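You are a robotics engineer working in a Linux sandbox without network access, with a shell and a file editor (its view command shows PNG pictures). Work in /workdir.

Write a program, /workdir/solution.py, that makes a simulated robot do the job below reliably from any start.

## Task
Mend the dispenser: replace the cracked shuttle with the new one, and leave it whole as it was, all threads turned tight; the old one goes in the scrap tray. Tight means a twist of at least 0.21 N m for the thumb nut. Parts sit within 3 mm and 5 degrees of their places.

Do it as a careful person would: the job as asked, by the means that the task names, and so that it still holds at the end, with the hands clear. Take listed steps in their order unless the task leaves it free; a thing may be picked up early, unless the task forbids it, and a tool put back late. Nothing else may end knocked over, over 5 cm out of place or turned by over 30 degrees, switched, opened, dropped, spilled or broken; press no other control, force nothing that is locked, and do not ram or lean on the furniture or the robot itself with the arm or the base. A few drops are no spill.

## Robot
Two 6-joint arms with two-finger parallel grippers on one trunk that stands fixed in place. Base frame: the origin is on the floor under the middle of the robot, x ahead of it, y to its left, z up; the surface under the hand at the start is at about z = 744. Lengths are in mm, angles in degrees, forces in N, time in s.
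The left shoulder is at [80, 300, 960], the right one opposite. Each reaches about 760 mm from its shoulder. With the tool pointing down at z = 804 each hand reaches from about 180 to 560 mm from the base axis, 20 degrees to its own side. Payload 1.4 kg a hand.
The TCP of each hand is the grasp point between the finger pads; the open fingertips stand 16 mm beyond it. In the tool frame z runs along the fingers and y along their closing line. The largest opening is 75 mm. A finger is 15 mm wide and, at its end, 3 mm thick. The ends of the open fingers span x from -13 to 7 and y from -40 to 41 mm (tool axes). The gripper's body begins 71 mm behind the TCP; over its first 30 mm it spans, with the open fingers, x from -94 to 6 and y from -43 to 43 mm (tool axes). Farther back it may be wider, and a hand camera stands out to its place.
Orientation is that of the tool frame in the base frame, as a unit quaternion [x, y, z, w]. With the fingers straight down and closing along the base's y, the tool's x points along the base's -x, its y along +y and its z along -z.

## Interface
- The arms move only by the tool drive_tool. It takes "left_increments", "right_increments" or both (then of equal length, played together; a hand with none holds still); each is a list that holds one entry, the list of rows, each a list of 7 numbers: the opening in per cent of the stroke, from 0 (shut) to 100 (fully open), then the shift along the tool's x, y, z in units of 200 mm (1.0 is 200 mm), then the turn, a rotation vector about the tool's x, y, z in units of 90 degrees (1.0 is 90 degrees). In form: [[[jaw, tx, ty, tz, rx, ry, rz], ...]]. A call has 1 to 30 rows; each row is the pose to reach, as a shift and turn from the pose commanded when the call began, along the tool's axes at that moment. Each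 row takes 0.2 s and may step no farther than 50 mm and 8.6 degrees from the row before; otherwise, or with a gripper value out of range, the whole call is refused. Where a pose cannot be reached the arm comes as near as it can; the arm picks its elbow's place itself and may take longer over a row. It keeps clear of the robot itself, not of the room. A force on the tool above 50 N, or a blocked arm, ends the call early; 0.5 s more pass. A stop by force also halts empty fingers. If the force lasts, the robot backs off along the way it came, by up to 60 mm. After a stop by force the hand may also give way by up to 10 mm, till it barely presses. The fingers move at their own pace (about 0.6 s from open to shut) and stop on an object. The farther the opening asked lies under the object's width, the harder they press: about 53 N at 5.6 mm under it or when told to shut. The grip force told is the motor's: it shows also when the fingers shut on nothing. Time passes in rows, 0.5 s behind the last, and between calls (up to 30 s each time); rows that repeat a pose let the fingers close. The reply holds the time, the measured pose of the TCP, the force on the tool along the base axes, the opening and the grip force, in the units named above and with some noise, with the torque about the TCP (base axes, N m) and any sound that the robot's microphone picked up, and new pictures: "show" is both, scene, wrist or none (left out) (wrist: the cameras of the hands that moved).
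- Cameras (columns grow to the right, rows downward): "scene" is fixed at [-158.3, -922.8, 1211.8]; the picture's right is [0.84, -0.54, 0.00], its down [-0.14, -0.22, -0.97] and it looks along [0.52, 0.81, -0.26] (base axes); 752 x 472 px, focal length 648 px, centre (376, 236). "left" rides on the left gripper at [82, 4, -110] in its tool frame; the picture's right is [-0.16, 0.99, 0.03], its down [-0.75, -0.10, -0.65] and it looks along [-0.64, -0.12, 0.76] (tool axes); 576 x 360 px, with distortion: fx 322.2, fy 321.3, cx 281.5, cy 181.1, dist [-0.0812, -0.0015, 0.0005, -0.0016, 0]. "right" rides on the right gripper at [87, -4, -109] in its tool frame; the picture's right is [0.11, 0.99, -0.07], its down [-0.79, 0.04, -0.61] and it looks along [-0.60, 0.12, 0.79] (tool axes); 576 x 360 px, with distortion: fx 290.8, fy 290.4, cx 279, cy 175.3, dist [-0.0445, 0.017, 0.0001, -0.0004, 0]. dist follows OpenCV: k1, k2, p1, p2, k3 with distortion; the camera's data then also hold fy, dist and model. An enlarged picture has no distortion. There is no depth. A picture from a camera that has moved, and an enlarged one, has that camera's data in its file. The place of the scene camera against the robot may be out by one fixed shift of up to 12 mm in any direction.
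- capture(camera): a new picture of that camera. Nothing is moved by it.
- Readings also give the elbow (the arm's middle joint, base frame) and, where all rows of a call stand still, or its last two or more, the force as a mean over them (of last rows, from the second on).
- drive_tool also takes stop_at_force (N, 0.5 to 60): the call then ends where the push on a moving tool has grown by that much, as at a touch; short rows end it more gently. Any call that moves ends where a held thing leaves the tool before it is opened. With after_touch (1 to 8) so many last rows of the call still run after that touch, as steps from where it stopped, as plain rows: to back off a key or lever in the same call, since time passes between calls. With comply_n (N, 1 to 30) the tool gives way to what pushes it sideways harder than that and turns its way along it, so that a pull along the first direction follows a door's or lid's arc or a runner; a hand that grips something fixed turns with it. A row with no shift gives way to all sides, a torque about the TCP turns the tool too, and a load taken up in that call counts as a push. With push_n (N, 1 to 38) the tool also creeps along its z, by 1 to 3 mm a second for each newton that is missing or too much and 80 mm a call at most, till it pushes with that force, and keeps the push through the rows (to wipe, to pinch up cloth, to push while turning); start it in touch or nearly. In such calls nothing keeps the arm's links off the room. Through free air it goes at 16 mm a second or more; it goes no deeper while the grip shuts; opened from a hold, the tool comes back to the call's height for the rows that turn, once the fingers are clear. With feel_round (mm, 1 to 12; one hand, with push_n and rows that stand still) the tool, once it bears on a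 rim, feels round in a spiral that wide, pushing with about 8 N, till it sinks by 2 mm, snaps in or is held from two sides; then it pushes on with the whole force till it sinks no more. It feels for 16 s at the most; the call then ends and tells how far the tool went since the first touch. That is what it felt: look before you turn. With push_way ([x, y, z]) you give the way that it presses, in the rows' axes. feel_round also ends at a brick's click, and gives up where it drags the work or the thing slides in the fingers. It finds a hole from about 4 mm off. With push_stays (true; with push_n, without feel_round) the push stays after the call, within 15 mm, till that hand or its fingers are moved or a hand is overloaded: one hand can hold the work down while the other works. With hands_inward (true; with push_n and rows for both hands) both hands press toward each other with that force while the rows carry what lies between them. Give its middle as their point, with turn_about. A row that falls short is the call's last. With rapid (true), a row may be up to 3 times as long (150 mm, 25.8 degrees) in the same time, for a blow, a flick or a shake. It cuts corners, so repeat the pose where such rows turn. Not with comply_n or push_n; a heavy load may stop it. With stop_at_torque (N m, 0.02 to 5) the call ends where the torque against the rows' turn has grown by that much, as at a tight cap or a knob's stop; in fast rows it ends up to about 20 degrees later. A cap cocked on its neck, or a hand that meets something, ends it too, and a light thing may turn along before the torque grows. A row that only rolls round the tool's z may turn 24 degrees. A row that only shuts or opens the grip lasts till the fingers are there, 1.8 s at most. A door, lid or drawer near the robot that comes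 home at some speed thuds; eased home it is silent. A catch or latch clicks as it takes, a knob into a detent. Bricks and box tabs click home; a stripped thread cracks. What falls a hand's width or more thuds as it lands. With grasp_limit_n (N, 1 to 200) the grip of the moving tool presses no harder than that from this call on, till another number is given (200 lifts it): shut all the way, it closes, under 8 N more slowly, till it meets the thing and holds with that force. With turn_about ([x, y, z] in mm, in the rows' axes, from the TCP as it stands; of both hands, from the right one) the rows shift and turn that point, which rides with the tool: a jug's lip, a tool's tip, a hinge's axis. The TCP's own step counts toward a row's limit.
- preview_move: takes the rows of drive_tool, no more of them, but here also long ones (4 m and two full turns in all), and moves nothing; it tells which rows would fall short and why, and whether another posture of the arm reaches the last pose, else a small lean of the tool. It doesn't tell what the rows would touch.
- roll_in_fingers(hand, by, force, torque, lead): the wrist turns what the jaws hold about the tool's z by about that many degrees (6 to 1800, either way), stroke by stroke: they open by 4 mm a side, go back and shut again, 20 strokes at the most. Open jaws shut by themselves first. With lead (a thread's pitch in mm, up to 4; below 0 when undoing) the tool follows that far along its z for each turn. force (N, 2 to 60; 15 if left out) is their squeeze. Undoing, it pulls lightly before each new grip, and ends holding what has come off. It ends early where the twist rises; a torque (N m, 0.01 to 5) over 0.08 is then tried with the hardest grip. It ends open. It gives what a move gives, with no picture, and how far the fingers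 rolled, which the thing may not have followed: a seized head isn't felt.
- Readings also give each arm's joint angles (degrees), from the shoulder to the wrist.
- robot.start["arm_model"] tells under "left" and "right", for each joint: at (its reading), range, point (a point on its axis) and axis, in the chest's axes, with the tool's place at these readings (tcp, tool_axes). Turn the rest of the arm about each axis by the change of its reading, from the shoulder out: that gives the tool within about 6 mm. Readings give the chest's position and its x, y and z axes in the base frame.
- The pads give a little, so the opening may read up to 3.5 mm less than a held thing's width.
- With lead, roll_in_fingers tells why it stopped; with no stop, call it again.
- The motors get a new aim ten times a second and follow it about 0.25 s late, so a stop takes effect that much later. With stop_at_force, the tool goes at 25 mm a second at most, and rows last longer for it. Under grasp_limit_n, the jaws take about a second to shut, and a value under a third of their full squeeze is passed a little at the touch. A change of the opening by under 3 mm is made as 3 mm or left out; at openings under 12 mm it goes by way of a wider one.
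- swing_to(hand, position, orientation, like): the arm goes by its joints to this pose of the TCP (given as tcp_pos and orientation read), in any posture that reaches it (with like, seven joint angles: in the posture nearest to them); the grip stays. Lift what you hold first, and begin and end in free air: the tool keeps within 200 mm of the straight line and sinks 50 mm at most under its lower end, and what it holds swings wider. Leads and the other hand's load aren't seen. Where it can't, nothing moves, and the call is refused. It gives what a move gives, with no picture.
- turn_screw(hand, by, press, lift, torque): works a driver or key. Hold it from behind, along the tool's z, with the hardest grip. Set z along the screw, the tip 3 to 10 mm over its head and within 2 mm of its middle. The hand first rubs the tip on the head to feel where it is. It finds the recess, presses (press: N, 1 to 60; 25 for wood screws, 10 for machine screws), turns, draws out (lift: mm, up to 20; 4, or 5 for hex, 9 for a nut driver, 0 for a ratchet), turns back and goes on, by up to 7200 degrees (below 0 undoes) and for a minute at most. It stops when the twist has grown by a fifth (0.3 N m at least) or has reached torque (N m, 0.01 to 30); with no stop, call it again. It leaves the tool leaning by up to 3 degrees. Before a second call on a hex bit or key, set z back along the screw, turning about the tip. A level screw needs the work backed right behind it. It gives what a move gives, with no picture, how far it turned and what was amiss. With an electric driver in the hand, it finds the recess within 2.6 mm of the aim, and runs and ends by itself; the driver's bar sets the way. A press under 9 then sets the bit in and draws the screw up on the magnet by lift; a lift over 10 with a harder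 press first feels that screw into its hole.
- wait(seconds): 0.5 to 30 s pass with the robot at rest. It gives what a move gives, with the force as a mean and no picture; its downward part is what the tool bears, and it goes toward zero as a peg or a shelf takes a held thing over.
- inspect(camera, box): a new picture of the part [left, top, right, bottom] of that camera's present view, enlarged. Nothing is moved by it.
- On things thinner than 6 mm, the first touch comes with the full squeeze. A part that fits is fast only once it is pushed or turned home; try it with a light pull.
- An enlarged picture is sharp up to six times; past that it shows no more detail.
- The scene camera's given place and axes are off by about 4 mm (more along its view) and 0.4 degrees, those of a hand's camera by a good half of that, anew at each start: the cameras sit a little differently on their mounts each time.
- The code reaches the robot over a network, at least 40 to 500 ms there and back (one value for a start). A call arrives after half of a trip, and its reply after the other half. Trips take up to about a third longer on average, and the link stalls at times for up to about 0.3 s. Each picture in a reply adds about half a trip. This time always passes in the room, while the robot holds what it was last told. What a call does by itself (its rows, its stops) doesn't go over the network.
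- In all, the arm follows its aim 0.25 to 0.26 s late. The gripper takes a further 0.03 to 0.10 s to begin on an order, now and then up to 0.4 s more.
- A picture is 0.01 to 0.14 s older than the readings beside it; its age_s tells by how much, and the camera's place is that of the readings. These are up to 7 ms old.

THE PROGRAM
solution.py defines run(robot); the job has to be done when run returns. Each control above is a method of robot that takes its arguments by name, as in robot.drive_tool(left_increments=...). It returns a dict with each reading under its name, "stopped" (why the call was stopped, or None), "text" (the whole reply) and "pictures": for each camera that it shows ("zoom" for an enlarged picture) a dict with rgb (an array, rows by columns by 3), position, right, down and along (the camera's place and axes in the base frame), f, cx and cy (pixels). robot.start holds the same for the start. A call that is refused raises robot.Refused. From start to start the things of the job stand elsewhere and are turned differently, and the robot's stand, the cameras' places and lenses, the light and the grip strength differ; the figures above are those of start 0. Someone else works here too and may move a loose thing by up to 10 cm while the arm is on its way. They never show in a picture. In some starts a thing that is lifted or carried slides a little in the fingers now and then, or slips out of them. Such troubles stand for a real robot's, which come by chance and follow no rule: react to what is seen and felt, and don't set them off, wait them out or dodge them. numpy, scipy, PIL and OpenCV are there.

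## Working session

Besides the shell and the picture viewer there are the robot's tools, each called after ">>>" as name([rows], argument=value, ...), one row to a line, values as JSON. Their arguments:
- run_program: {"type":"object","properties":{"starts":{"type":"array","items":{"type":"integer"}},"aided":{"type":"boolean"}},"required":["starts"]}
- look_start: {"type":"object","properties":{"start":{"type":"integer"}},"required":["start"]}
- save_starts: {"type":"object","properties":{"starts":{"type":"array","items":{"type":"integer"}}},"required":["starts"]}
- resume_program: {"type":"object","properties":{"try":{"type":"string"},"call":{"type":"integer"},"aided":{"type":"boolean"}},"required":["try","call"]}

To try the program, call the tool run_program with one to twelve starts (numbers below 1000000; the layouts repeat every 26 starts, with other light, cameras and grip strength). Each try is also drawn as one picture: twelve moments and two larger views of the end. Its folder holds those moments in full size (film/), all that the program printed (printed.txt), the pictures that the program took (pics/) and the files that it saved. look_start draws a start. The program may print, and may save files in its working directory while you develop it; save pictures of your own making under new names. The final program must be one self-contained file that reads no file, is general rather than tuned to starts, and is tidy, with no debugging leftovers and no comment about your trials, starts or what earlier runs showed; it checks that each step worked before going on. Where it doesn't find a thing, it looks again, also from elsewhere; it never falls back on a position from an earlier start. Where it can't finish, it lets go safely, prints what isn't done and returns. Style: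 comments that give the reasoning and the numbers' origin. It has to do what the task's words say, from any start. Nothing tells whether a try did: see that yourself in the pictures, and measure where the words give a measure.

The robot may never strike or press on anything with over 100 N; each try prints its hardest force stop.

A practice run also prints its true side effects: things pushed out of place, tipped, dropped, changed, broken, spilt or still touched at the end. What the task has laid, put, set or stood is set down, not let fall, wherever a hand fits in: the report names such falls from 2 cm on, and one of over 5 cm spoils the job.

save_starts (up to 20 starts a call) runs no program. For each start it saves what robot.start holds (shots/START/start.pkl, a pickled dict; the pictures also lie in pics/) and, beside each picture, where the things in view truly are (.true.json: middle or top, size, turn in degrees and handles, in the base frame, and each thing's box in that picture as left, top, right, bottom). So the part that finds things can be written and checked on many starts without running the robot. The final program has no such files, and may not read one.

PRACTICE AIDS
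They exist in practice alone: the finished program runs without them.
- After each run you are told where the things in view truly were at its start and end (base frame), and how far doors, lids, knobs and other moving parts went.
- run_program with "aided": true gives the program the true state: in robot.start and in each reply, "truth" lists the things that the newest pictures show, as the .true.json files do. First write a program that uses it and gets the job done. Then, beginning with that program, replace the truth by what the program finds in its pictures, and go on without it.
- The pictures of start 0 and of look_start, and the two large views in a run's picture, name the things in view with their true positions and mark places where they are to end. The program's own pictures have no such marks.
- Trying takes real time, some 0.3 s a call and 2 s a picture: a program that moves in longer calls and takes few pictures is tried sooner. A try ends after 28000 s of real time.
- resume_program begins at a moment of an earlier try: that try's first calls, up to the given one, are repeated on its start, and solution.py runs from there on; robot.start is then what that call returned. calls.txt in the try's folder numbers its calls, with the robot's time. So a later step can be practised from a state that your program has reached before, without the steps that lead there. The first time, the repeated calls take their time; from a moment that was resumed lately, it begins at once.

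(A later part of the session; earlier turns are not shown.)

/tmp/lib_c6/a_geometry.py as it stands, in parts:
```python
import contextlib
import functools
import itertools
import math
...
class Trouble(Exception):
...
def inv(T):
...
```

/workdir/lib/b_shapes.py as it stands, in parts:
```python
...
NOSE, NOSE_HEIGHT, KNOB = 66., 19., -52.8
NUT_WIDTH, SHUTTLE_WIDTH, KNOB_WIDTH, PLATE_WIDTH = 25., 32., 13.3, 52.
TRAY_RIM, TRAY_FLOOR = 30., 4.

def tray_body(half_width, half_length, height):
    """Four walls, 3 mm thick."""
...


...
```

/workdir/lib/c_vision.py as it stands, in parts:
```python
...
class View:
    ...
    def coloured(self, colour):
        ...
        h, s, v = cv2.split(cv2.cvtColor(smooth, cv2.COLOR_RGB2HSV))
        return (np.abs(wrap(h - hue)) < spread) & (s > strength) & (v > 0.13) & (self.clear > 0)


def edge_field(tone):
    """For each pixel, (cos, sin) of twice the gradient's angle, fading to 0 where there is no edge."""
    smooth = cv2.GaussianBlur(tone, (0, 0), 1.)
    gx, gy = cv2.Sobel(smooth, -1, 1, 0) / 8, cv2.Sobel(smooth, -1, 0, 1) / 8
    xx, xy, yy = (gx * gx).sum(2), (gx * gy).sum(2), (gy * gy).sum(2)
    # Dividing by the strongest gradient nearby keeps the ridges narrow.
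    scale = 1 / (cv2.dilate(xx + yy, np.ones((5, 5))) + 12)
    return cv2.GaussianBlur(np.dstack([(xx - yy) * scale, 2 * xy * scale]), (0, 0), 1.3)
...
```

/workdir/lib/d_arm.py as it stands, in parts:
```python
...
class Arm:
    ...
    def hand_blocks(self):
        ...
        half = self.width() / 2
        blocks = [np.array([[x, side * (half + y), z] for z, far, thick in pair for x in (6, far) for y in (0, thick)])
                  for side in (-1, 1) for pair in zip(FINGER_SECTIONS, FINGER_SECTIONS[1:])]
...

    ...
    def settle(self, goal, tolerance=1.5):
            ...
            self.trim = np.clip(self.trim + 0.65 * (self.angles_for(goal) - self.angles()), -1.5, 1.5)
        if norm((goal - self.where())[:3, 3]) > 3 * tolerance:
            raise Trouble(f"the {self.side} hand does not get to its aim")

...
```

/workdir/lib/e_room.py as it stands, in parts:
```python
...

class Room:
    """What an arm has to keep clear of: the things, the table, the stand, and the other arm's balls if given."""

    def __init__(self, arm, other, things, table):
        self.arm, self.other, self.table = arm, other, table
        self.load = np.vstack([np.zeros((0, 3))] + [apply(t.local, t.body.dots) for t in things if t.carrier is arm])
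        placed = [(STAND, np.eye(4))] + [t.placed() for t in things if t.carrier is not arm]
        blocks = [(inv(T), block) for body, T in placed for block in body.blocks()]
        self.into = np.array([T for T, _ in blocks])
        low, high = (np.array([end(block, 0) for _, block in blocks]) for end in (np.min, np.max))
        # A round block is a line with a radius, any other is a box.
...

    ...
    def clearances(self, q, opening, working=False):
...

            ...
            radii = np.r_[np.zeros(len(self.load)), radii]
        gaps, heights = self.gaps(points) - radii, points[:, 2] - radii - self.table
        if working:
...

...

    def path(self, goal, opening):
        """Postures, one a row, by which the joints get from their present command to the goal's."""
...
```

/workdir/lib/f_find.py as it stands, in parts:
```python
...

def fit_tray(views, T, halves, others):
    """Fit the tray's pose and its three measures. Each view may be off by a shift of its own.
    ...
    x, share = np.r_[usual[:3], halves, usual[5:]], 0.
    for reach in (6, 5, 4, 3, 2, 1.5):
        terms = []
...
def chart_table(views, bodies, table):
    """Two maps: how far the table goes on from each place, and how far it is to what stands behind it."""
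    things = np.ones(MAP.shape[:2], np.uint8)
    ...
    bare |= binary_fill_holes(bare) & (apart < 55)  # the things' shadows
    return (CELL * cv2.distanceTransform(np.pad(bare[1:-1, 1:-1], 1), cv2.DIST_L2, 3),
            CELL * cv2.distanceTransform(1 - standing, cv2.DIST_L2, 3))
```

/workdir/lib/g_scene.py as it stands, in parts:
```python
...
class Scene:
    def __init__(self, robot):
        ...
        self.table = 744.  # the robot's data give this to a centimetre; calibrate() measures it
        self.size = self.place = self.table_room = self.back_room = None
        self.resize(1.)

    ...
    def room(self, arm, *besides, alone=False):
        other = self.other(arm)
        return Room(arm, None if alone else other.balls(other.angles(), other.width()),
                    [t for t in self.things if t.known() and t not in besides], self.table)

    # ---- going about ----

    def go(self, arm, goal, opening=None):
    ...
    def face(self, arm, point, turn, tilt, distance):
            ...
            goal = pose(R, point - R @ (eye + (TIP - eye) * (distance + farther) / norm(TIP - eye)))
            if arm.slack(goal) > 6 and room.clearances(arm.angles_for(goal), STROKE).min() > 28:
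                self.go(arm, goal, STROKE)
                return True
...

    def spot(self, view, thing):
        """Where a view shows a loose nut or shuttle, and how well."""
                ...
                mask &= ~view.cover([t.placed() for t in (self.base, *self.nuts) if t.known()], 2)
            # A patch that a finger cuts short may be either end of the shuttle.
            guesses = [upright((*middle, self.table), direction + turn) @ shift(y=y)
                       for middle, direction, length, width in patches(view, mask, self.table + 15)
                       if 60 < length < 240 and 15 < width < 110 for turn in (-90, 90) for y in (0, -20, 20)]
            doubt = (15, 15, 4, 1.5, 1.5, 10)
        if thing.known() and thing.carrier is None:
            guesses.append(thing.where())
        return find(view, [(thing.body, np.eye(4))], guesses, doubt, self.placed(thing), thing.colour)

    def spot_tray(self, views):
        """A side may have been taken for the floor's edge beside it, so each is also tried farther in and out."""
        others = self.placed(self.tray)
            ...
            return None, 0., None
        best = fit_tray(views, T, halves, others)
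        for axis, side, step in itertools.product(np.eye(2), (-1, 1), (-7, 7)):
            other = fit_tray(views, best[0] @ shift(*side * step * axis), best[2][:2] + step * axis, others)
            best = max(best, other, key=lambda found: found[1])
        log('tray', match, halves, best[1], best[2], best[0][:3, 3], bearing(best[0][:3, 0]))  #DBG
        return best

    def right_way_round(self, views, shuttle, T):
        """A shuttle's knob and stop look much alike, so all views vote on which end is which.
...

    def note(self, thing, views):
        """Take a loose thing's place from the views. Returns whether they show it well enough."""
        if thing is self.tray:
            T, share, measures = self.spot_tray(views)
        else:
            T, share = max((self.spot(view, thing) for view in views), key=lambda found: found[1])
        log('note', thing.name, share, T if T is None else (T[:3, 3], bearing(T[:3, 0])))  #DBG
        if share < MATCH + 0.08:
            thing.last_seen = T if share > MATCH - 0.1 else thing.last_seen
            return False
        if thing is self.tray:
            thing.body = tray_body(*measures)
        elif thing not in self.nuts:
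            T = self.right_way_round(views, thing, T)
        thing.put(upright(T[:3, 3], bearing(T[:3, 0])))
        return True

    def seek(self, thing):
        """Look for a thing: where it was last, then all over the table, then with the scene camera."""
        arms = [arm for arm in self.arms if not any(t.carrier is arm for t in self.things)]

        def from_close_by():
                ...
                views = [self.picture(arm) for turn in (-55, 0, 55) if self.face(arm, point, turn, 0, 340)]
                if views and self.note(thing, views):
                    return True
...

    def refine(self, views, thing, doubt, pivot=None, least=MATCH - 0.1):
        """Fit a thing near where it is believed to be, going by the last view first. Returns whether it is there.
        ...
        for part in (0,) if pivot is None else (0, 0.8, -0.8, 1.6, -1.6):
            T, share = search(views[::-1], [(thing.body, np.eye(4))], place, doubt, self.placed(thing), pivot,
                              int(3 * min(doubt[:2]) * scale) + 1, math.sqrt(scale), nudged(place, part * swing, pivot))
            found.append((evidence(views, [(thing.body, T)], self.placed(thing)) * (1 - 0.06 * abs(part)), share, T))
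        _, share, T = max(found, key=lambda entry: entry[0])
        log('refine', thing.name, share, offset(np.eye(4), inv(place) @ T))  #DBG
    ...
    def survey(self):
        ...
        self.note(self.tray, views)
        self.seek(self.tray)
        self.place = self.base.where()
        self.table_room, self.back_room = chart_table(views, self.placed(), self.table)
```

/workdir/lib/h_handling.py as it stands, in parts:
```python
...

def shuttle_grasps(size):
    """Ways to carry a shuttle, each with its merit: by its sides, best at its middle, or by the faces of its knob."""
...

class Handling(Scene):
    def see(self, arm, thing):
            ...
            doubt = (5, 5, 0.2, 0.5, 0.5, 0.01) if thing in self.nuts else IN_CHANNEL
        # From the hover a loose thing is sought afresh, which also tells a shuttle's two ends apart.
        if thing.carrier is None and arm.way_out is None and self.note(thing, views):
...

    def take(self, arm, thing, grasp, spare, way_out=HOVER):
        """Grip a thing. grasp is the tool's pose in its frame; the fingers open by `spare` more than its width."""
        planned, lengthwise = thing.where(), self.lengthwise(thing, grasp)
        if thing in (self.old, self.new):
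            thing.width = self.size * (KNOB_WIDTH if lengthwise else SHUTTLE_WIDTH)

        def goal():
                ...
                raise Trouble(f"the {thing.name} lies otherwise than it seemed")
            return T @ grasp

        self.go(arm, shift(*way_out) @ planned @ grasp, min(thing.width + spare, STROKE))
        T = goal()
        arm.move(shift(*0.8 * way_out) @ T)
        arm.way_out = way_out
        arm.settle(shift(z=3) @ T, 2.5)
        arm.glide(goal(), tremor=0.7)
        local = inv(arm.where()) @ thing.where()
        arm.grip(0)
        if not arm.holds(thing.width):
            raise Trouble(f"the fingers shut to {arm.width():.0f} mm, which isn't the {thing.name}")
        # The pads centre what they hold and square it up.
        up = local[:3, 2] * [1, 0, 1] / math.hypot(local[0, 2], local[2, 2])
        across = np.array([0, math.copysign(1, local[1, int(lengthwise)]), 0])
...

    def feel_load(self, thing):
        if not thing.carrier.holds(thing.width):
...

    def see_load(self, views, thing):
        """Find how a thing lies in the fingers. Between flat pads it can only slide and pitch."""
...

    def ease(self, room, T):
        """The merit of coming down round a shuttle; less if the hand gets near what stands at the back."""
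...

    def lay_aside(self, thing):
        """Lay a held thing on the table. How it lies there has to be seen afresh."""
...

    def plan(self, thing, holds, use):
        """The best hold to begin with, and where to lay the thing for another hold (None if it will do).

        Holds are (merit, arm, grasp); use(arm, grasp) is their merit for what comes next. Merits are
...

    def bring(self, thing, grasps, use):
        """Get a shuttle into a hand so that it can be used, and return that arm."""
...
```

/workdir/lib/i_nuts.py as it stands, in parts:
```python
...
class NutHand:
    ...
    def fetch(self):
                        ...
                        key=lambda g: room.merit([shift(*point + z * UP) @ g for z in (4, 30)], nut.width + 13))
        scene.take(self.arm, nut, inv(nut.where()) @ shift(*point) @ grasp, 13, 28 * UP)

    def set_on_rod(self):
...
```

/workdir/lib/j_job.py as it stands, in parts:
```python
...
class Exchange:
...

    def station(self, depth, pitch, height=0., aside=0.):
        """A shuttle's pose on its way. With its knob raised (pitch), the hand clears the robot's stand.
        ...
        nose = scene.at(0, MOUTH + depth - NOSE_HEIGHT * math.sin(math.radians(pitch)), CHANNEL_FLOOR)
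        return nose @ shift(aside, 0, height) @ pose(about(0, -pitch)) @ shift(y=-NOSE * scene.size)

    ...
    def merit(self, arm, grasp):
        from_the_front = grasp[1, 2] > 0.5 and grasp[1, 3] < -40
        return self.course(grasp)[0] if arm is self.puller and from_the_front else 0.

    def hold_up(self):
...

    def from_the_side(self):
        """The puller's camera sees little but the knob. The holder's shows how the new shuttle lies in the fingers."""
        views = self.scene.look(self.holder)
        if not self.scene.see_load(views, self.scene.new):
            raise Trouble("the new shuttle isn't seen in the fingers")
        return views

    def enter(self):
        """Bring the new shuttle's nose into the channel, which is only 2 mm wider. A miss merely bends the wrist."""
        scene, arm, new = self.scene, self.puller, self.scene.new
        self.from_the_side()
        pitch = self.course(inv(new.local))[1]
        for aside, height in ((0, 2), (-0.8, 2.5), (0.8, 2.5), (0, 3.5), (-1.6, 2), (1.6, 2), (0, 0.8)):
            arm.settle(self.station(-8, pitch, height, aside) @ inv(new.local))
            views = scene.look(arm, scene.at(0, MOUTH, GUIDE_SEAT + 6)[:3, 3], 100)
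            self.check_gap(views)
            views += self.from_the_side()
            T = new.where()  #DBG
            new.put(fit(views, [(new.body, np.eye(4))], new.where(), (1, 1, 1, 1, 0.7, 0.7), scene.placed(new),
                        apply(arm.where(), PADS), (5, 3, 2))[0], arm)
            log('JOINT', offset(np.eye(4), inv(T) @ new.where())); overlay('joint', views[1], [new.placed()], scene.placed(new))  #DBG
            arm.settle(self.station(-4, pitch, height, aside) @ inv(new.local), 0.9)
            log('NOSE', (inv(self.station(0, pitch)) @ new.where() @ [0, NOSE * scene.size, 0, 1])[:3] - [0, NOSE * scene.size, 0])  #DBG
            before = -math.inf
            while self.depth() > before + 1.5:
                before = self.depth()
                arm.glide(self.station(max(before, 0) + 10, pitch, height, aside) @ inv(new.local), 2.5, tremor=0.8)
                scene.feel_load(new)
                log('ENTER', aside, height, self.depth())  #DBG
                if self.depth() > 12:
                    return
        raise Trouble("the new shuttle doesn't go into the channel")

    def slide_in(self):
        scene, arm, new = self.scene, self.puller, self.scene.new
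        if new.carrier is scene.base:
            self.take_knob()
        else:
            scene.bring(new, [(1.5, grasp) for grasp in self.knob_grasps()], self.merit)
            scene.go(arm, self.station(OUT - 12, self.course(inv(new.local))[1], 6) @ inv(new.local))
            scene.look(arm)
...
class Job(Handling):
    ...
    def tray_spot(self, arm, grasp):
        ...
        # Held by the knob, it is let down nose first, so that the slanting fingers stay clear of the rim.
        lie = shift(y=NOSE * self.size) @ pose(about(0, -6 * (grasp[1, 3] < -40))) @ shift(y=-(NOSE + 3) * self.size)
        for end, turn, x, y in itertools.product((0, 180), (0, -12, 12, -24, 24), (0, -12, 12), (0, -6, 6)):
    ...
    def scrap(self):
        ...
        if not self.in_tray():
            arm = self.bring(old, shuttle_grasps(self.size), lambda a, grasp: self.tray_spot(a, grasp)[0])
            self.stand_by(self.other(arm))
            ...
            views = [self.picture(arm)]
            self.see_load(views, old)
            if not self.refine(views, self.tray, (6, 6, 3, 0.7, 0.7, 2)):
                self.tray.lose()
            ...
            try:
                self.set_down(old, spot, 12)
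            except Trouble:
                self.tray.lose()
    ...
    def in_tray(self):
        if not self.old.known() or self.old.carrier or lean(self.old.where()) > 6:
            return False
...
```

View /tmp/m.jpg

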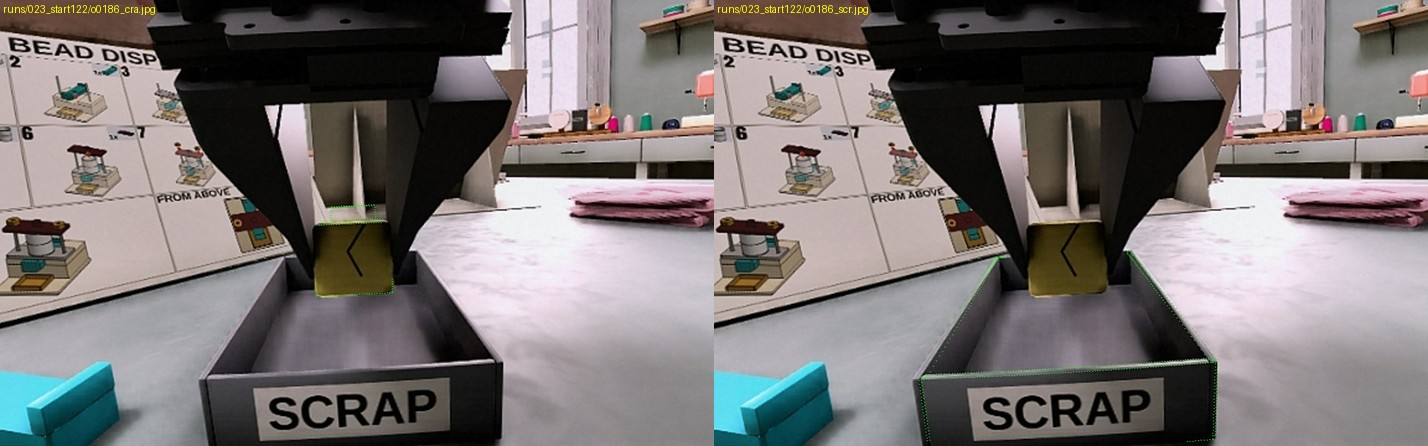

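```bash
cd /workdir && cp -r lib /tmp/lib_c7 && grep -m1 -o "left hand out of reach.*" runs/023_start116/log.txt; cat tools/mock.py; python3 - <<'E'
import pickle
s=pickle.load(open('/workdir/shots/0/start.pkl','rb')); print(s['arm_model']['left']['range'], s['arm_model']['left']['at'])
E
```

```text
left hand out of reach, approached as far as the arm can: row 3 (row 3: the arm would meet the robot's body; short by 8.0 mm and 3.0 degrees)
import os,sys,time,traceback; sys.path.insert(0,'/workdir/tools')
from ck import *
import truth
class Mock:
    class Refused(Exception): pass
    def __init__(s,job): s.job=job; s.t=0; s.calls=0; s.state=dict(job.link.state); s.cmd={a.side:a.commanded for a in job.arms}; s.low=[99,None]; s.slack=99
    def put(s,side,T):
        s.cmd[side]=T; s.state=dict(s.state); s.state[side+'_tcp_pos']=T[:3,3].tolist(); s.state[side+'_orientation']=Rotation.from_matrix(T[:3,:3]).as_quat().tolist()
        s.state.update(stopped=None,text='',time_s=s.t)
    def drive_tool(s,**k):
        side='left' if 'left_increments' in k else 'right'; rows=np.array(k[side+'_increments'][0]); T0=s.cmd[side]; P=np.eye(4); f=3 if k.get('rapid') else 1
        arm=s.job.arms[side=='right']
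        assert 1<=len(rows)<=30
        for r in rows:
            Q=pose(rot(r[4:]*90),r[1:4]*200); d=offset(P,Q); P=Q
            assert norm(d[:3])<=50*f and norm(d[3:])<=8.6*f and 0<=r[0]<=100,(d,r[0])
            s.slack=min(s.slack,arm.linkage.slack(arm.linkage.angles(T0@Q)))
        s.t+=0.2*len(rows)+0.8; s.calls+=1; s.put(side,T0@P)
        w=rows[-1,0]*.75
        if w==0:
            held=[t for t in s.job.things if t.carrier is arm]; w=held[0].width-3 if held else 24
        s.state[side+'_gripper_width']=w
        if 'stop_at_torque' in k: s.state['stopped']='torque'
        return s.state
    def swing_to(s,hand,position,orientation,like):
        s.put(hand,pose(Rotation.from_quat(orientation).as_matrix(),position)); return s.state
sol.record=lambda *a:None
PICS=[0]
def pic(*a): PICS[0]+=1
Arm.holds=lambda s,w:s.opening==0
Scene.picture=pic
def look(s,arm,*e): pic(); e and pic(); return [None]*2
Scene.look=look; Scene.refine=lambda *a:True; Scene.note=lambda *a:True
sol.fit=lambda v,b,T,*a:(T,1); sol.overlay=lambda *a:None
NutHand.twist=lambda s:0.1
class F:
    def __init__(s,n): s.start=pickle.load(open(f'/workdir/shots/{n}/start.pkl','rb'))
def make(n):
    fs=sorted(glob.glob(f'/workdir/runs/*_start{n}/ck_0.pkl'))
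    j=Job(F(n)); th=truth.things(n)
    for f in glob.glob(f'/workdir/runs/01[5-9]_start{n}/rec.pkl'):
        for x in pickle.load(open(f,'rb'))[:30]: th+=[t for t in x[2].get('truth',[]) if 'centre' in t]
    T,k=truth_pose(th); d={t['name']:t for t in th}
    for m in (n+26,n+52):
        if glob.glob(f'/workdir/shots/{m}'):
            for t in truth.things(m): d.setdefault(t['name'],t)
    j.resize(k); j.place=T; j.base.put(shift(-float(os.environ.get('NEAR',0)))@T); j.table=T[2,3]
    j.new.put(upright([*d['shuttle']['centre'][:2],j.table],d['shuttle']['yaw'])@shift(y=-3.25*k))
    t=d['scrap tray']; j.tray.body=tray_body(t['size'][0]/2-1.5,t['size'][1]/2-1.5,t['size'][2]); j.tray.put(upright([*t['centre'][:2],j.table],t['yaw']))
    if fs: o=load(fs[-1]); j.table_room,j.back_room=CELL*cv2.distanceTransform(binary_fill_holes(o.table_room>0).astype(np.uint8),cv2.DIST_L2,3),o.back_room
    else:
        m=np.zeros(MAP.shape[:2],np.uint8); P=np.vstack([apply(S,b.starts)[:,1::-1] for b,S in j.placed()])
        cv2.fillConvexPoly(m,cv2.convexHull(((P-MAP[0,0,::-1])/CELL).astype(np.int32)),1); m=cv2.dilate(m,np.ones((61,61)))
        j.table_room=CELL*cv2.distanceTransform(m,cv2.DIST_L2,3); j.back_room=np.full(m.shape,200.)
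    for a in j.arms:
        a.commanded=shift(-60,0,max(0,1000-a.commanded[2,3]))@a.commanded@pose(about(1,-10))
    j.link.robot=r=Mock(j)
    for a in j.arms: r.put(a.side,a.commanded)
    j.link.state=r.state
    return j
if __name__=='__main__':
    NOTES=[]
    def lg(*a):
        if a[0] in('PLAN',): NOTES.append(f"P{a[1]:.2f}{a[2][0]}{a[4]:.0f}"+('r' if a[-1] else ''))
        if a[0]=='EXCHANGE': NOTES.append(f"X{a[1]:.2f}{a[2][0]}{a[3]}/{a[4]}/{a[5]}")
        if a[0]=='NUTHAND' and len(NOTES)<3: NOTES.append(f"N{a[1][0]}{a[2]}/{a[4]-a[3]:.0f}")
        if a[0]=='path' and (a[2]<.5 or a[3].min()<2): NOTES.append(f"safe{a[2]:.1f}/{a[3].min():.0f}@{a[3].argmin()}")
    sol.log=lg
    for n in map(int,sys.argv[1:]):
        NOTES.clear(); t0=time.time(); PICS[0]=0
        try: j=make(n)
        except KeyError as e: print(n,'missing',e); continue
        try:
            for name,step in j.steps()[1:-1]: step()
            j.fold(); res='ok'
        except Trouble as e: res=f'TROUBLE {name}: {e} @'+' '.join(f.name for f in traceback.extract_tb(e.__traceback__)[1:])
        except Exception: res=traceback.format_exc()[-700:]
        r=j.link.robot
        print(n,res,f'sim {r.t:.0f}s calls {r.calls} pics {PICS[0]} cpu {time.time()-t0:.0f} slack {r.slack:.0f}',*NOTES,flush=True)
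[[-148.0, 173.0], [-88.0, 118.0], [0.0, 0.0], [2.0, 175.0], [-88.0, 88.0], [2.0, 178.0], [-118.0, 118.0]] [0.03, 26.76, 0.01, 93.47, 59.78, 89.72, -0.2]
```

```bash
cd /workdir && cat > /tmp/e1.py <<'E'
import sys; sys.path.insert(0,'/workdir/tools')
from ed import *
sub('a_geometry.py','import contextlib\n','import contextlib\nimport copy\n')
# ---- shapes
between('b_shapes.py','NUT_WIDTH, SHUTTLE_WIDTH','def tray_body','''NUT_WIDTH, PLATE_WIDTH = 25., 52.
SHUTTLE_WIDTH, KNOB_WIDTH, BAR_HEIGHT = 32., 13.3, 15.8
TRAY_RIM, TRAY_FLOOR = 30., 4.


def spun(body, angle):
    """A shuttle rolled about the long axis of its bar."""
    middle = shift(z=BAR_HEIGHT / 2 * body.size)
    return middle @ pose(about(1, angle)) @ inv(middle)


def lying(body, angle):
    """A body's pose on the plane z = 0, rolled by an angle. A fallen shuttle may lie on its side or back."""
    return shift(z=-apply(spun(body, angle), body.starts)[:, 2].min()) @ spun(body, angle)


def roll_of(T):
    """How far a thing is rolled about its y, to the nearest quarter turn."""
    return wrap(90 * round(bearing((T[2, 2], -T[2, 0])) / 90))


''')
# ---- vision
sub('c_vision.py','''        return (np.abs(wrap(h - hue)) < spread) & (s > strength) & (v > 0.13) & (self.clear > 0)
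''','''        return (np.abs(wrap(h - hue)) < spread) & (s > strength) & (v > 0.13) & (self.clear > 0)

    def teal_only(self):
        """The same view with no edges but those of teal things, whose green is many times their red."""
        view = copy.copy(self)
        vars(view).pop("edges", None)
        red, green, _ = cv2.split((self.tone / 16) ** 2)
        view.tone = cv2.merge([cv2.GaussianBlur(200 * np.clip((green - red) / (green + red), 0.1, 0.3), (0, 0), 0.6)] * 3)
        return view
''')
# ---- arm
sub('d_arm.py','> 3 * tolerance:','> tolerance + 4.5:')
# ---- room
between('e_room.py','class Room:','        blocks = [','''class Room:
    """What an arm has to keep clear of: the things, the table, the stand, and the other arm unless it is alone."""

    def __init__(self, scene, arm, besides, alone):
        self.scene, self.arm, other = scene, arm, scene.other(arm)
        self.other = None if alone else other.balls(other.angles(), other.width())
        things = [t for t in scene.things if t.known() and t not in besides]
        self.load = np.vstack([np.zeros((0, 3))] + [apply(t.local, t.body.dots) for t in things if t.carrier is arm])
        placed = [(STAND, np.eye(4))] + [t.placed() for t in things if t.carrier is not arm]
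''')
sub('e_room.py','radii - self.table','radii - self.scene.table')
between('e_room.py','    def path(self','', '''    def risk(self, postures):
        """A rough chance that a way goes wrong although it is free.

        What slips out of the fingers tumbles if it falls far, and is lost if it falls past the table's edge.
        What stands at the back of the table has not been measured, so the hand had better stay in front of it.
        """
        scene, tools = self.scene, np.array([self.arm.linkage.tool(q + self.arm.offsets) for q in postures])
        hand = np.minimum(*(on_map(scene.back_room, tools @ point) for point in ([0, 0, 0, 1], [-80, 0, -70, 1])))
        bad = 0.2 + 3 * np.clip(1 - hand / 50, 0, 1)
        if len(self.load):
            middles = tools @ np.r_[self.load.mean(0), 1]
            bad += (0.5 * np.clip((middles[:, 2] - scene.table - 60) / 150, 0, 1)
                    + np.clip(1 - on_map(scene.table_room, middles) / 40, 0, 1.5))
        return 1e-4 * bad[1:] @ np.linalg.norm(np.diff(tools[:, :3] * [60, 60, 60, 1], axis=0), axis=(1, 2))

    def path(self, goal, opening):
        """Postures, one a row, by which the joints get from their present command to the goal's."""
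        linkage, dice = self.arm.linkage, np.random.default_rng(0)
        first, last = ends = [linkage.angles(self.arm.commanded), self.arm.pressing(goal)]
        tools = [linkage.tool(q)[:3, 3] for q in ends]
        at_ends = np.array([self.clearances(q, opening) - 2 for q in ends])

        def between(stops, step, turn):
            postures = []
            for a, b in zip(stops, stops[1:]):
                poses = [linkage.tool(a + (b - a) * t) for t in np.linspace(0, 1, 5)]
                ways = np.array([offset(S, T) for S, T in zip(poses, poses[1:])]) / np.repeat([step, turn], 3)
                count = max(1, math.ceil(4 * np.linalg.norm(ways.reshape(-1, 3), axis=1).max()))
                postures += [a + (b - a) * k / count for k in range(1, count + 1)]
            return postures

        def detour(q, back, aside, up):
            moved = linkage.angles(shift(*about(2, q[0]) @ [-back, aside, up]) @ linkage.tool(q))
            return np.clip(moved, linkage.limits[:, 0] + [8, 8, 25, 8, 8, 8], linkage.limits[:, 1] - 8)

        def routes():
            """Straight; then up and back at either end; then the best so far, bent at random."""
            yield ends
            for up, down, back in sorted(itertools.product((0, 40, 90, 160), (0, 40, 90, 160), (15, 70)), key=sum):
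                yield [first, detour(first, back, 0, up), detour(last, back, 0, down), last]
            for _ in range(400 if len(self.load) else 120):
                size, line = dice.uniform(0.1, 1), between(best or ends, 30., 12.)
                places = np.sort(dice.uniform(0, 1, 3)) if best else (0, dice.uniform(), 0.999)
                way = dice.normal(0, 60 * size, 3) if best else dice.uniform([0, -40, 0], [80, 40, 160])
                yield [first] + [detour(line[int(t * len(line))] + size * dice.normal(0, [4, 2, 2, 10, 10, 10]), *way)
                                 for t in places] + [last]

        def tightness(q):
            """0 with all the room that is wanted, 1 or more with too little.

            The joints trail their command by up to some 15 mm, hence 25 mm; less will do only near a tight end.
            """
            far = cdist(tools, [linkage.tool(q)[:3, 3]])
            wanted, least = np.minimum((at_ends + far / 4).min(0), 25), np.minimum((at_ends + far / 10).min(0), 6) - 1
            return max(((wanted - self.clearances(q, opening)) / (wanted - least)).max(), 0)

        best, best_cost = None, math.inf
        for stops in routes():
            postures, worst = between(stops, 15., 6.), 0.
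            risk = self.risk([first] + postures)
            for q in dice.permutation(postures):
                worst = max(worst, tightness(q))
                if worst >= 1 or risk + 0.3 * worst ** 2 >= best_cost:
                    break
            else:
                best, best_cost = stops, risk + 0.3 * worst ** 2
                kept = worst, risk  #DBG
                if best_cost < 0.005 + 0.0004 * len(postures):  # little more than its length alone costs
                    break
        if best is None:
            raise Trouble(f"the {self.arm.side} arm has no free way")
        log('path', len(best), 1 - kept[0], at_ends.ravel(), 100 * kept[1], len(self.load))  #DBG
        return between(best, 30., 12.)
''')
# ---- find
between('f_find.py','def fit_tray','    for reach in (6, 5','''def fit_tray(views, T, halves, others, known):
    """Fit the tray's pose, and its three measures unless they are known. Each view may be off by a shift of its own.

    Returns the pose, the share of matching edges, and half width, half length and height.
    """
    # Unknowns: x, y, yaw, half width, half length, height, then the views' shifts.
    usual = np.r_[T[:2, 3], bearing(T[:3, 0]), 54, 84, TRAY_RIM, np.zeros(3 * len(views))]
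    doubt = np.r_[10, 10, 5, 5, 8, 1.5, [1.5] * 3 * len(views)]
    if known is not None:
        usual[3:6], doubt[3:6], halves = known, 0.01, known[:2]
    x, share = np.r_[usual[:3], halves, usual[5:]], 0.
''')
sub('f_find.py','"""Two maps: how far the table goes on from each place, and how far it is to what stands behind it."""','"""Two maps: how far each place lies inside the table\'s edge, and how far from what stands at the back."""')
between('f_find.py','    return (CELL * cv2.distanceTransform(np.pad','', '''    inside, outside, back = (CELL * cv2.distanceTransform(area, cv2.DIST_L2, 3)
                             for area in (np.pad(bare[1:-1, 1:-1], 1), 1 - bare, 1 - standing))
    return inside - outside, back
''')
# ---- scene
sub('g_scene.py','''        self.size = self.place = self.table_room = self.back_room = None
''','''        self.size = self.place = self.tray_measures = None
        self.table_room = self.back_room = np.full(MAP.shape[:2], 100.)  # until the table is charted
''')
between('g_scene.py','        other = self.other(arm)\n        return Room','\n    # ---- going','''        return Room(self, arm, besides, alone)
''')
sub('g_scene.py','''            if arm.slack(goal) > 6 and room.clearances(arm.angles_for(goal), STROKE).min() > 28:
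''','''            if (arm.slack(goal) > 6 and on_map(self.back_room, goal[:3, 3]) > 40
                    and room.clearances(arm.angles_for(goal), STROKE).min() > 28):
''')
between('g_scene.py','            # A patch that a finger','        if thing.known() and thing.carrier is None','''            # A patch that a finger cuts short may be either end of the shuttle.
            places = [upright((*middle, self.table), direction + turn) @ shift(y=y)
                      for middle, direction, length, width in patches(view, mask, self.table + 15)
                      if 60 < length < 240 and 15 < width < 110 and on_map(self.table_room, middle) > -25
                      for turn in (-90, 90) for y in (0, -20, 20)]
            # Where it can't lie flat, it rests on the dispenser's foot or the tray's rim with an end or as a whole.
            guesses = [T @ pose(about(0, pitch), z * UP) @ lying(thing.body, roll) for T in places
                       for z, pitch in [(0, 0)] + [(12, -11), (12, 11), (20, 0)] * self.crowded(thing, T)
                       for roll in (0, 90, 180, -90)]
            doubt = (15, 15, 4, 1.5, 1.5, 10)
''')
sub('g_scene.py','''    def spot(self, view, thing):''','''    def crowded(self, thing, T):
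        """Whether something else is in the way of a thing's lying flat on the table there."""
        dots = apply(T, thing.body.dots) * [1, 1, 0] + (self.table + 7) * UP
        return bool(self.room(self.arms[0], thing, alone=True).gaps(dots).min() < 3)

    def spot(self, view, thing):''')
sub('g_scene.py','best = fit_tray(views, T, halves, others)','best = fit_tray(views, T, halves, others, self.tray_measures)')
sub('g_scene.py','''            other = fit_tray(views, best[0] @ shift(*side * step * axis), best[2][:2] + step * axis, others)
            best = max(best, other, key=lambda found: found[1])
''','''            T, halves = best[0] @ shift(*side * step * axis), best[2][:2] + step * axis
            best = max(best, fit_tray(views, T, halves, others, self.tray_measures), key=lambda found: found[1])
''')
between('g_scene.py','    def right_way_round','    def note(','''    def how_it_lies(self, views, shuttle, T):
        """A shuttle's two ends and four faces look much alike, so all views vote on which is where.

        The right lie leads by 30 to 60 points in a good view; what was believed before counts for 20.
        """
        body, others = shuttle.body, self.placed(shuttle)

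        def votes(P):
            fits = [search([view], [(body, np.eye(4))], P, (5, 5, 3, 1, 1, 2), others, reach=12)[0] for view in views]
            points = [evidence([view], [(body, seen)], others) for view, seen in zip(views, fits)]
            believed = shuttle.known() and norm(offset(P, shuttle.where())[3:]) < 30
            return sum(points) + 20 * believed, fits[np.argmax(points)]

        place = T @ inv(lying(body, roll_of(T)))
        lies = [votes(P @ lying(body, roll)) for P in (place, place @ upright((0, 6.5 * self.size, 0), 180))
                for roll in (0, 90, 180, -90)]
        log('votes', np.round([v for v, _ in lies]))  #DBG
        best = max(lies, key=lambda lie: lie[0])[1]
        return T if norm(offset(T, best)[3:]) < 30 else best

''')
between('g_scene.py','''        if thing is self.tray:
            thing.body = tray_body''','''        arms = [arm''','''        if thing is self.tray:
            thing.body = tray_body(*measures)
        elif thing not in self.nuts:
            T = self.how_it_lies(views, thing, T)
        rest = lying(thing.body, roll_of(T))
        place = T @ inv(rest)
        leans = thing not in self.nuts and lean(place) > 5 and self.crowded(thing, T)
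        thing.put(T if leans else upright(place[:3, 3], bearing(place[:3, 0])) @ rest)
        return True

    def seek(self, thing, earlier=()):
        """Look for a thing: where it was last, then all over the table, then with the scene camera.

        Earlier views that still hold may be given to go with the new ones.
        """
''')
sub('g_scene.py','if views and self.note(thing, views):','if views and self.note(thing, [*views, *earlier]):')
sub('g_scene.py','''        self.seek(self.tray)
        self.place''','''        self.seek(self.tray, views)
        self.tray_measures = self.tray.body.starts.max(0) - [1.5, 1.5, 0]
        self.place''')
E
python3 /tmp/e1.py
```

```text
(no output)
```

```bash
cd /workdir && cat > /tmp/e2.py <<'E'
import sys; sys.path.insert(0,'/workdir/tools')
from ed import *
sub('g_scene.py','pivot=None, least=MATCH - 0.1):','pivot=None, least=MATCH - 0.1, reach=1):')
sub('g_scene.py','''            T, share = search(views[::-1], [(thing.body, np.eye(4))], place, doubt, self.placed(thing), pivot,
                              int(3 * min(doubt[:2]) * scale) + 1, math.sqrt(scale), nudged(place, part * swing, pivot))
''','''            T, share = search(views[::-1], [(thing.body, np.eye(4))], place, doubt, self.placed(thing), pivot,
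                              reach + int(3 * min(doubt[:2]) * scale), math.sqrt(scale),
                              nudged(place, part * swing, pivot))
''')
between('h_handling.py','def shuttle_grasps','class Handling','''def bar_grasps():
    """Ways to hold a shuttle by its sides, each with its merit: the nearer its middle, the better."""
    return [(1.5 - abs(y) / 50, hand_at((0, y - 5 * way, 5), 90 * way, tilt))
            for y, tilt, way in itertools.product((0, -25, 25), (12, 26, 37, 47), (1, -1))]


def cross_grasps(size):
    """Ways to hold a shuttle by the two faces of its knob, for when it lies across the arm."""
    return [(0.6, hand_at((-5 * way, KNOB * size, 18 * size), 90 - 90 * way, tilt))
            for tilt, way in itertools.product((12, 26, 42, 52), (1, -1))]


def from_the_front(grasp):
    """Whether the hand comes at the knob from in front, as it does at the dispenser. The knob then hides the rest."""
    return bool(grasp[1, 2] > 0.5 and grasp[1, 3] < -40)


def closing_axis(grasp):
    """Along which of a thing's axes the fingers close."""
    return np.argmax(np.abs(grasp[:3, 1]))


''')
between('h_handling.py','        # From the hover a loose','    def take(','''        # From the hover a loose thing is sought afresh, as someone may have moved it.
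        near = thing.carrier is not None or arm.way_out is not None
        if not (near and self.refine(views, thing, doubt) or self.note(thing, views)):
            thing.lose()
            raise Trouble(f"the {thing.name} isn't where it was")

''')
sub('h_handling.py','''        planned, lengthwise = thing.where(), self.lengthwise(thing, grasp)
''','''        planned = thing.where()
''')
sub('h_handling.py','(KNOB_WIDTH if lengthwise else SHUTTLE_WIDTH)','(SHUTTLE_WIDTH, KNOB_WIDTH, BAR_HEIGHT)[closing_axis(grasp)]')
sub('h_handling.py','local = inv(arm.where()) @ thing.where()\n','''seen = pose(planned[:3, :3], thing.where()[:3, 3]) if thing in self.nuts else thing.where()
        miss = inv(seen @ grasp) @ arm.where()
''')
between('h_handling.py','        up = local[:3, 2]','    def feel_load','''        thing.carrier, thing.local = arm, inv(grasp @ pose(about(1, rotvec(miss)[1]), miss[:3, 3] * [1, 0, 1]))

''')
sub('h_handling.py','''            return T @ grasp

        self.go(arm, shift(*way_out) @ planned @ grasp, min(thing.width + spare, STROKE))
        T = goal()
        arm.move(shift(*0.8 * way_out) @ T)
        arm.way_out = way_out
        arm.settle(shift(z=3) @ T, 2.5)
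        arm.glide(goal(), tremor=0.7)
        seen = pose(planned[:3, :3], thing.where()[:3, 3]) if thing in self.nuts else thing.where()
        miss = inv(seen @ grasp) @ arm.where()
''','''            return T @ grasp

        self.go(arm, shift(*way_out) @ planned @ grasp, min(thing.width + spare, STROKE))
        aim = goal()
        arm.move(shift(*0.8 * way_out) @ aim)
        arm.way_out = way_out
        arm.settle(shift(z=3) @ aim, 2.5)
        aim = goal()
        arm.glide(aim, tremor=0.7)
        miss = inv(aim) @ arm.where()
''')
between('h_handling.py','    def see_load','    def ease(','''    def see_load(self, views, thing, reach=1):
        """Find how a thing lies in the fingers. Between flat pads it can only slide and pitch."""
        self.feel_load(thing)
        doubts = ((1, 3, 3, 6, 0.7, 0.01 if thing in self.nuts else 0.7), (3, 1, 3, 3, 6, 0.7), (3, 3, 1, 0.7, 0.7, 6))
        pads = apply(thing.carrier.where(), PADS)
        return self.refine(views, thing, doubts[closing_axis(inv(thing.local))], pads, reach=reach)

    def set_down(self, thing, spot, spare, way_out=HOVER, early=10.):
        """Lower a held thing from over a spot until it rests, and let go. It may come to rest so many mm early."""
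        arm = thing.carrier
        goal = spot @ inv(thing.local)
        self.feel_load(thing)
        if thing not in self.nuts:
            arm.settle(shift(*0.8 * way_out) @ goal, 2.5)
        arm.way_out = way_out
        # In short stages, since a hand that is held up creeps forward and drags along what it rests on.
        for height in np.arange(-4, (arm.where() - goal)[2, 3] - 5, 10)[::-1]:
            if arm.glide(shift(z=height) @ goal, 5, tremor=0.6)[2] < -5:
                break
        self.feel_load(thing)
        log('RESTS', (arm.where() - goal)[2, 3])  #DBG
        if (arm.where() - goal)[2, 3] > early:
            raise Trouble(f"the {thing.name} meets something on its way down")
        T = thing.where()
        arm.release(thing.width + spare)
        thing.put(upright((*T[:2, 3], apply(spot, thing.body.starts)[:, 2].min()), bearing(T[:3, 0])))
        arm.leave()

''')
between('h_handling.py','    def lay_aside','    def plan(','''    def lay_aside(self, thing, tip=0.):
        """Lay a held thing on the table, tipped toward upright if asked. How it then lies has to be seen afresh."""
        arm, grasp, roll = thing.carrier, inv(thing.local), roll_of(thing.where())
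        self.stand_by(self.other(arm))
        room, lie = self.room(arm, thing), lying(thing.body, roll - math.copysign(tip, roll))
        options = [(min(merit, self.ease(room, spot @ lie @ grasp), 1) - norm((spot - thing.where())[:3, 3]) / 1000, spot)
                   for merit, spot in itertools.islice(self.free_spots(thing), 1000)]
        merit, spot = max(options, key=lambda option: option[0], default=(0, None))
        if merit <= 0:
            raise Trouble(f"there is no place to lay the {thing.name}")
        goal = spot @ lie @ grasp
        self.go(arm, shift(*HOVER) @ goal)
        spare, way_out = (12, -goal[:3, :3] @ HOVER) if tip else (26, HOVER)
        self.set_down(thing, spot @ lie, spare, way_out, math.inf)
        thing.lose()

''')
between('h_handling.py','    def bring(','','''    def bring(self, shuttle, use, more_grasps=()):
        """Get a shuttle into a hand so that it can be used, and return that arm."""
        for _ in range(8):
            if not shuttle.known():
                self.seek(shuttle)
            roll = roll_of(shuttle.where())
            grasps = bar_grasps() if roll else [*more_grasps, *bar_grasps(), *cross_grasps(self.size)]
            holds = [(merit, arm, spun(shuttle.body, -roll) @ grasp) for arm in self.arms for merit, grasp in grasps]
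            arm, grasp, spot = self.plan(shuttle, holds, (lambda *_: 1.5) if roll else use)
            self.stand_by(self.other(arm))
            if shuttle.carrier is not arm:
                self.take(arm, shuttle, grasp, 26)
                arm.leave()
                if not from_the_front(grasp):
                    self.see_load([self.picture(arm)], shuttle)
            if roll:
                self.lay_aside(shuttle, 52)  # it topples onto its next face from 40 degrees on
            elif spot is None:
                return arm
            else:
                self.go(arm, shift(*HOVER) @ spot @ inv(shuttle.local))
                self.set_down(shuttle, spot, 26, HOVER, math.inf)
        raise Trouble(f"the {shuttle.name} doesn't come to lie as it is needed")
''')
sub('h_handling.py','''        """The best hold to begin with, and where to lay the thing for another hold (None if it will do).
''','''        """The best hold to begin with, and where to lay the thing for another hold (None if that one will do).
''')
sub('i_nuts.py','''        scene.take(self.arm, nut, inv(nut.where()) @ shift(*point) @ grasp, 13, 28 * UP)
''','''        nut.put(upright(point, bearing(grasp[:3, 1])), nut.carrier)  # it is round, so it counts as held along its x
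        scene.take(self.arm, nut, inv(nut.where()) @ shift(*point) @ grasp, 13, 28 * UP)
''')
# ---- job
sub('j_job.py','def station(self, depth, pitch, height=0., aside=0.):','def station(self, depth, pitch, height=0., aside=0., yaw=0.):')
sub('j_job.py','nose @ shift(aside, 0, height) @ pose','nose @ upright((aside, 0, height), yaw) @ pose')
sub('j_job.py','''        from_the_front = grasp[1, 2] > 0.5 and grasp[1, 3] < -40
        return self.course(grasp)[0] if arm is self.puller and from_the_front else 0.
''','''        return self.course(grasp)[0] if arm is self.puller and from_the_front(grasp) else 0.
''')
between('j_job.py','    def from_the_side','    def slide_in','''    def from_the_side(self):
        """The puller's camera sees little but the knob. The holder's shows how the new shuttle lies in the fingers."""
        scene = self.scene
        if not scene.see_load([scene.look(self.holder)[0].teal_only()], scene.new, 25):
            raise Trouble("the new shuttle isn't seen in the fingers")

    def aim(self):
        """See the gap, and the new shuttle's stop, which shows over its knob, in one enlarged picture."""
        scene, arm, new = self.scene, self.puller, self.scene.new
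        views = scene.look(arm, scene.at(0, MOUTH, GUIDE_SEAT + 6)[:3, 3], 100)
        self.check_gap(views)
        self.from_the_side()
        stop = Body(new.body.prisms[2:3], scene.size)
        knob = Body([Prism(rect(-18, 18, -60, -46), 0, 32)], scene.size)  # with some to spare
        T, share = fit([views[1].teal_only()], [(stop, np.eye(4))], new.where(), (0.3, 0.01, 0.3, 0.5, 0.3, 2),
                       [(knob, new.where())], apply(arm.where(), PADS), (16, 10, 6, 3, 2))
        log('STOP', share, (inv(new.where()) @ T @ [0, NOSE, 0, 1])[:3] - [0, NOSE, 0]); overlay('stop', views[1], [(stop, T)], [(knob, new.where())])  #DBG
        if share > MATCH:
            new.put(T, arm)

    def enter(self):
        """Bring the new shuttle's nose into the channel, which is only 2 mm wider.

        So it comes aslant: one corner goes in with room to spare, then sideways to its wall, which guides the rest.
        """
        scene, arm, new = self.scene, self.puller, self.scene.new
        self.from_the_side()
        room, (merit, pitch) = scene.room(arm, new), self.course(inv(new.local))
        if merit <= 0:
            raise Trouble("the new shuttle has slid too far in the fingers")

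        def at(depth, height, aside, yaw):
            return self.station(depth, pitch, height, aside, yaw) @ inv(new.local)

        yaw = max((10, -10, 6, -6, 2, -2), key=lambda angle: abs(angle) / 40 + np.tanh(
            2 * room.merit([at(depth, 2, 0, angle) for depth in (-10, 5)], new.width)))
        side = np.sign(yaw)
        # The stop has under 5 mm of headroom, so several heights are tried.
        for height in (1.8, 0.6, 3., 1.8, -0.6, 4.2):
            arm.settle(at(-10, height, -3.5 * side, yaw))
            self.aim()
            arm.settle(at(-6, height, -3.5 * side, yaw), 1.2)
            log('NOSE', yaw, (inv(self.station(0, pitch)) @ new.where() @ [0, NOSE * scene.size, 0, 1])[:3] - [0, NOSE * scene.size, 0])  #DBG
            for depth, aside, slant in ((2, -3.5, 1), (5, 6, 1), (12, 3, 0.3), (20, 0, 0)):
                lag = arm.glide(at(depth, height, aside * side, slant * yaw), 4, tremor=0.8) @ scene.base.where()[:3, 1]
                scene.feel_load(new)
                log('ENTER', height, depth, lag, (inv(self.station(0, pitch)) @ new.where() @ [0, NOSE * scene.size, 0, 1])[:3] - [0, NOSE * scene.size, 0])  #DBG
                if self.depth() < depth - 6:
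                    break
            else:
                return
        raise Trouble("the new shuttle doesn't go into the channel")

''')
sub('j_job.py','lag = arm.glide(at(depth, height, aside * side, slant * yaw), 4, tremor=0.8) @ scene.base.where()[:3, 1]','arm.glide(at(depth, height, aside * side, slant * yaw), 4, tremor=0.8)')
sub('j_job.py',"height, depth, lag, (","height, depth, (")
sub('j_job.py','scene.bring(new, [(1.5, grasp) for grasp in self.knob_grasps()], self.merit)','scene.bring(new, self.merit, [(1.5, grasp) for grasp in self.knob_grasps()])')
sub('j_job.py','-6 * (grasp[1, 3] < -40)','-6 * from_the_front(grasp)')
sub('j_job.py','self.bring(old, shuttle_grasps(self.size), lambda','self.bring(old, lambda')
sub('j_job.py','''            self.see_load(views, old)
''','''            blind = from_the_front(inv(old.local))
            if not blind:
                self.see_load(views, old)
''')
sub('j_job.py','self.set_down(old, spot, 12)\n','self.set_down(old, spot, 12, HOVER, 20 if blind else 10)  # unseen, its nose may have drooped\n')
sub('j_job.py','lean(self.old.where()) > 6:','lean(self.old.where()) > 9:  # on the rim it leans by 13')
E
python3 /tmp/e2.py && python3 tools/build.py mod && cat > tools/teal.py <<'E'
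import sys; sys.path.insert(0,'/workdir/tools')
from ck import *
ims=[]
for run,ns in (('023_start111',(231,232)),('023_start123',(214,218)),('023_start118',(233,237)),('023_start121',(324,325))):
    V=views_of(run); L=open(f'/workdir/runs/{run}/log.txt').read().split('\n')
    k=[i for i,l in enumerate(L) if 'JOINT' in l][0]
    ins=[int(l.split()[0][1:]) for l in L[:k] if ' ins ' in l][-1]; cap=[int(l.split()[0][1:]) for l in L[:k] if ' cap ' in l][-1]
    for n in (ins,cap):
        v=V[n]; t=v.teal_only().tone
        ims+=[cv2.resize(x,(576,360))[::-1,::-1].copy() for x in (v.rgb,np.clip((t-20)*6,0,255).astype(np.uint8))]
    del V
tile(ims,4,'/tmp/v.png',0.66)
E
python3 tools/teal.py
```

```text
(no output)
```

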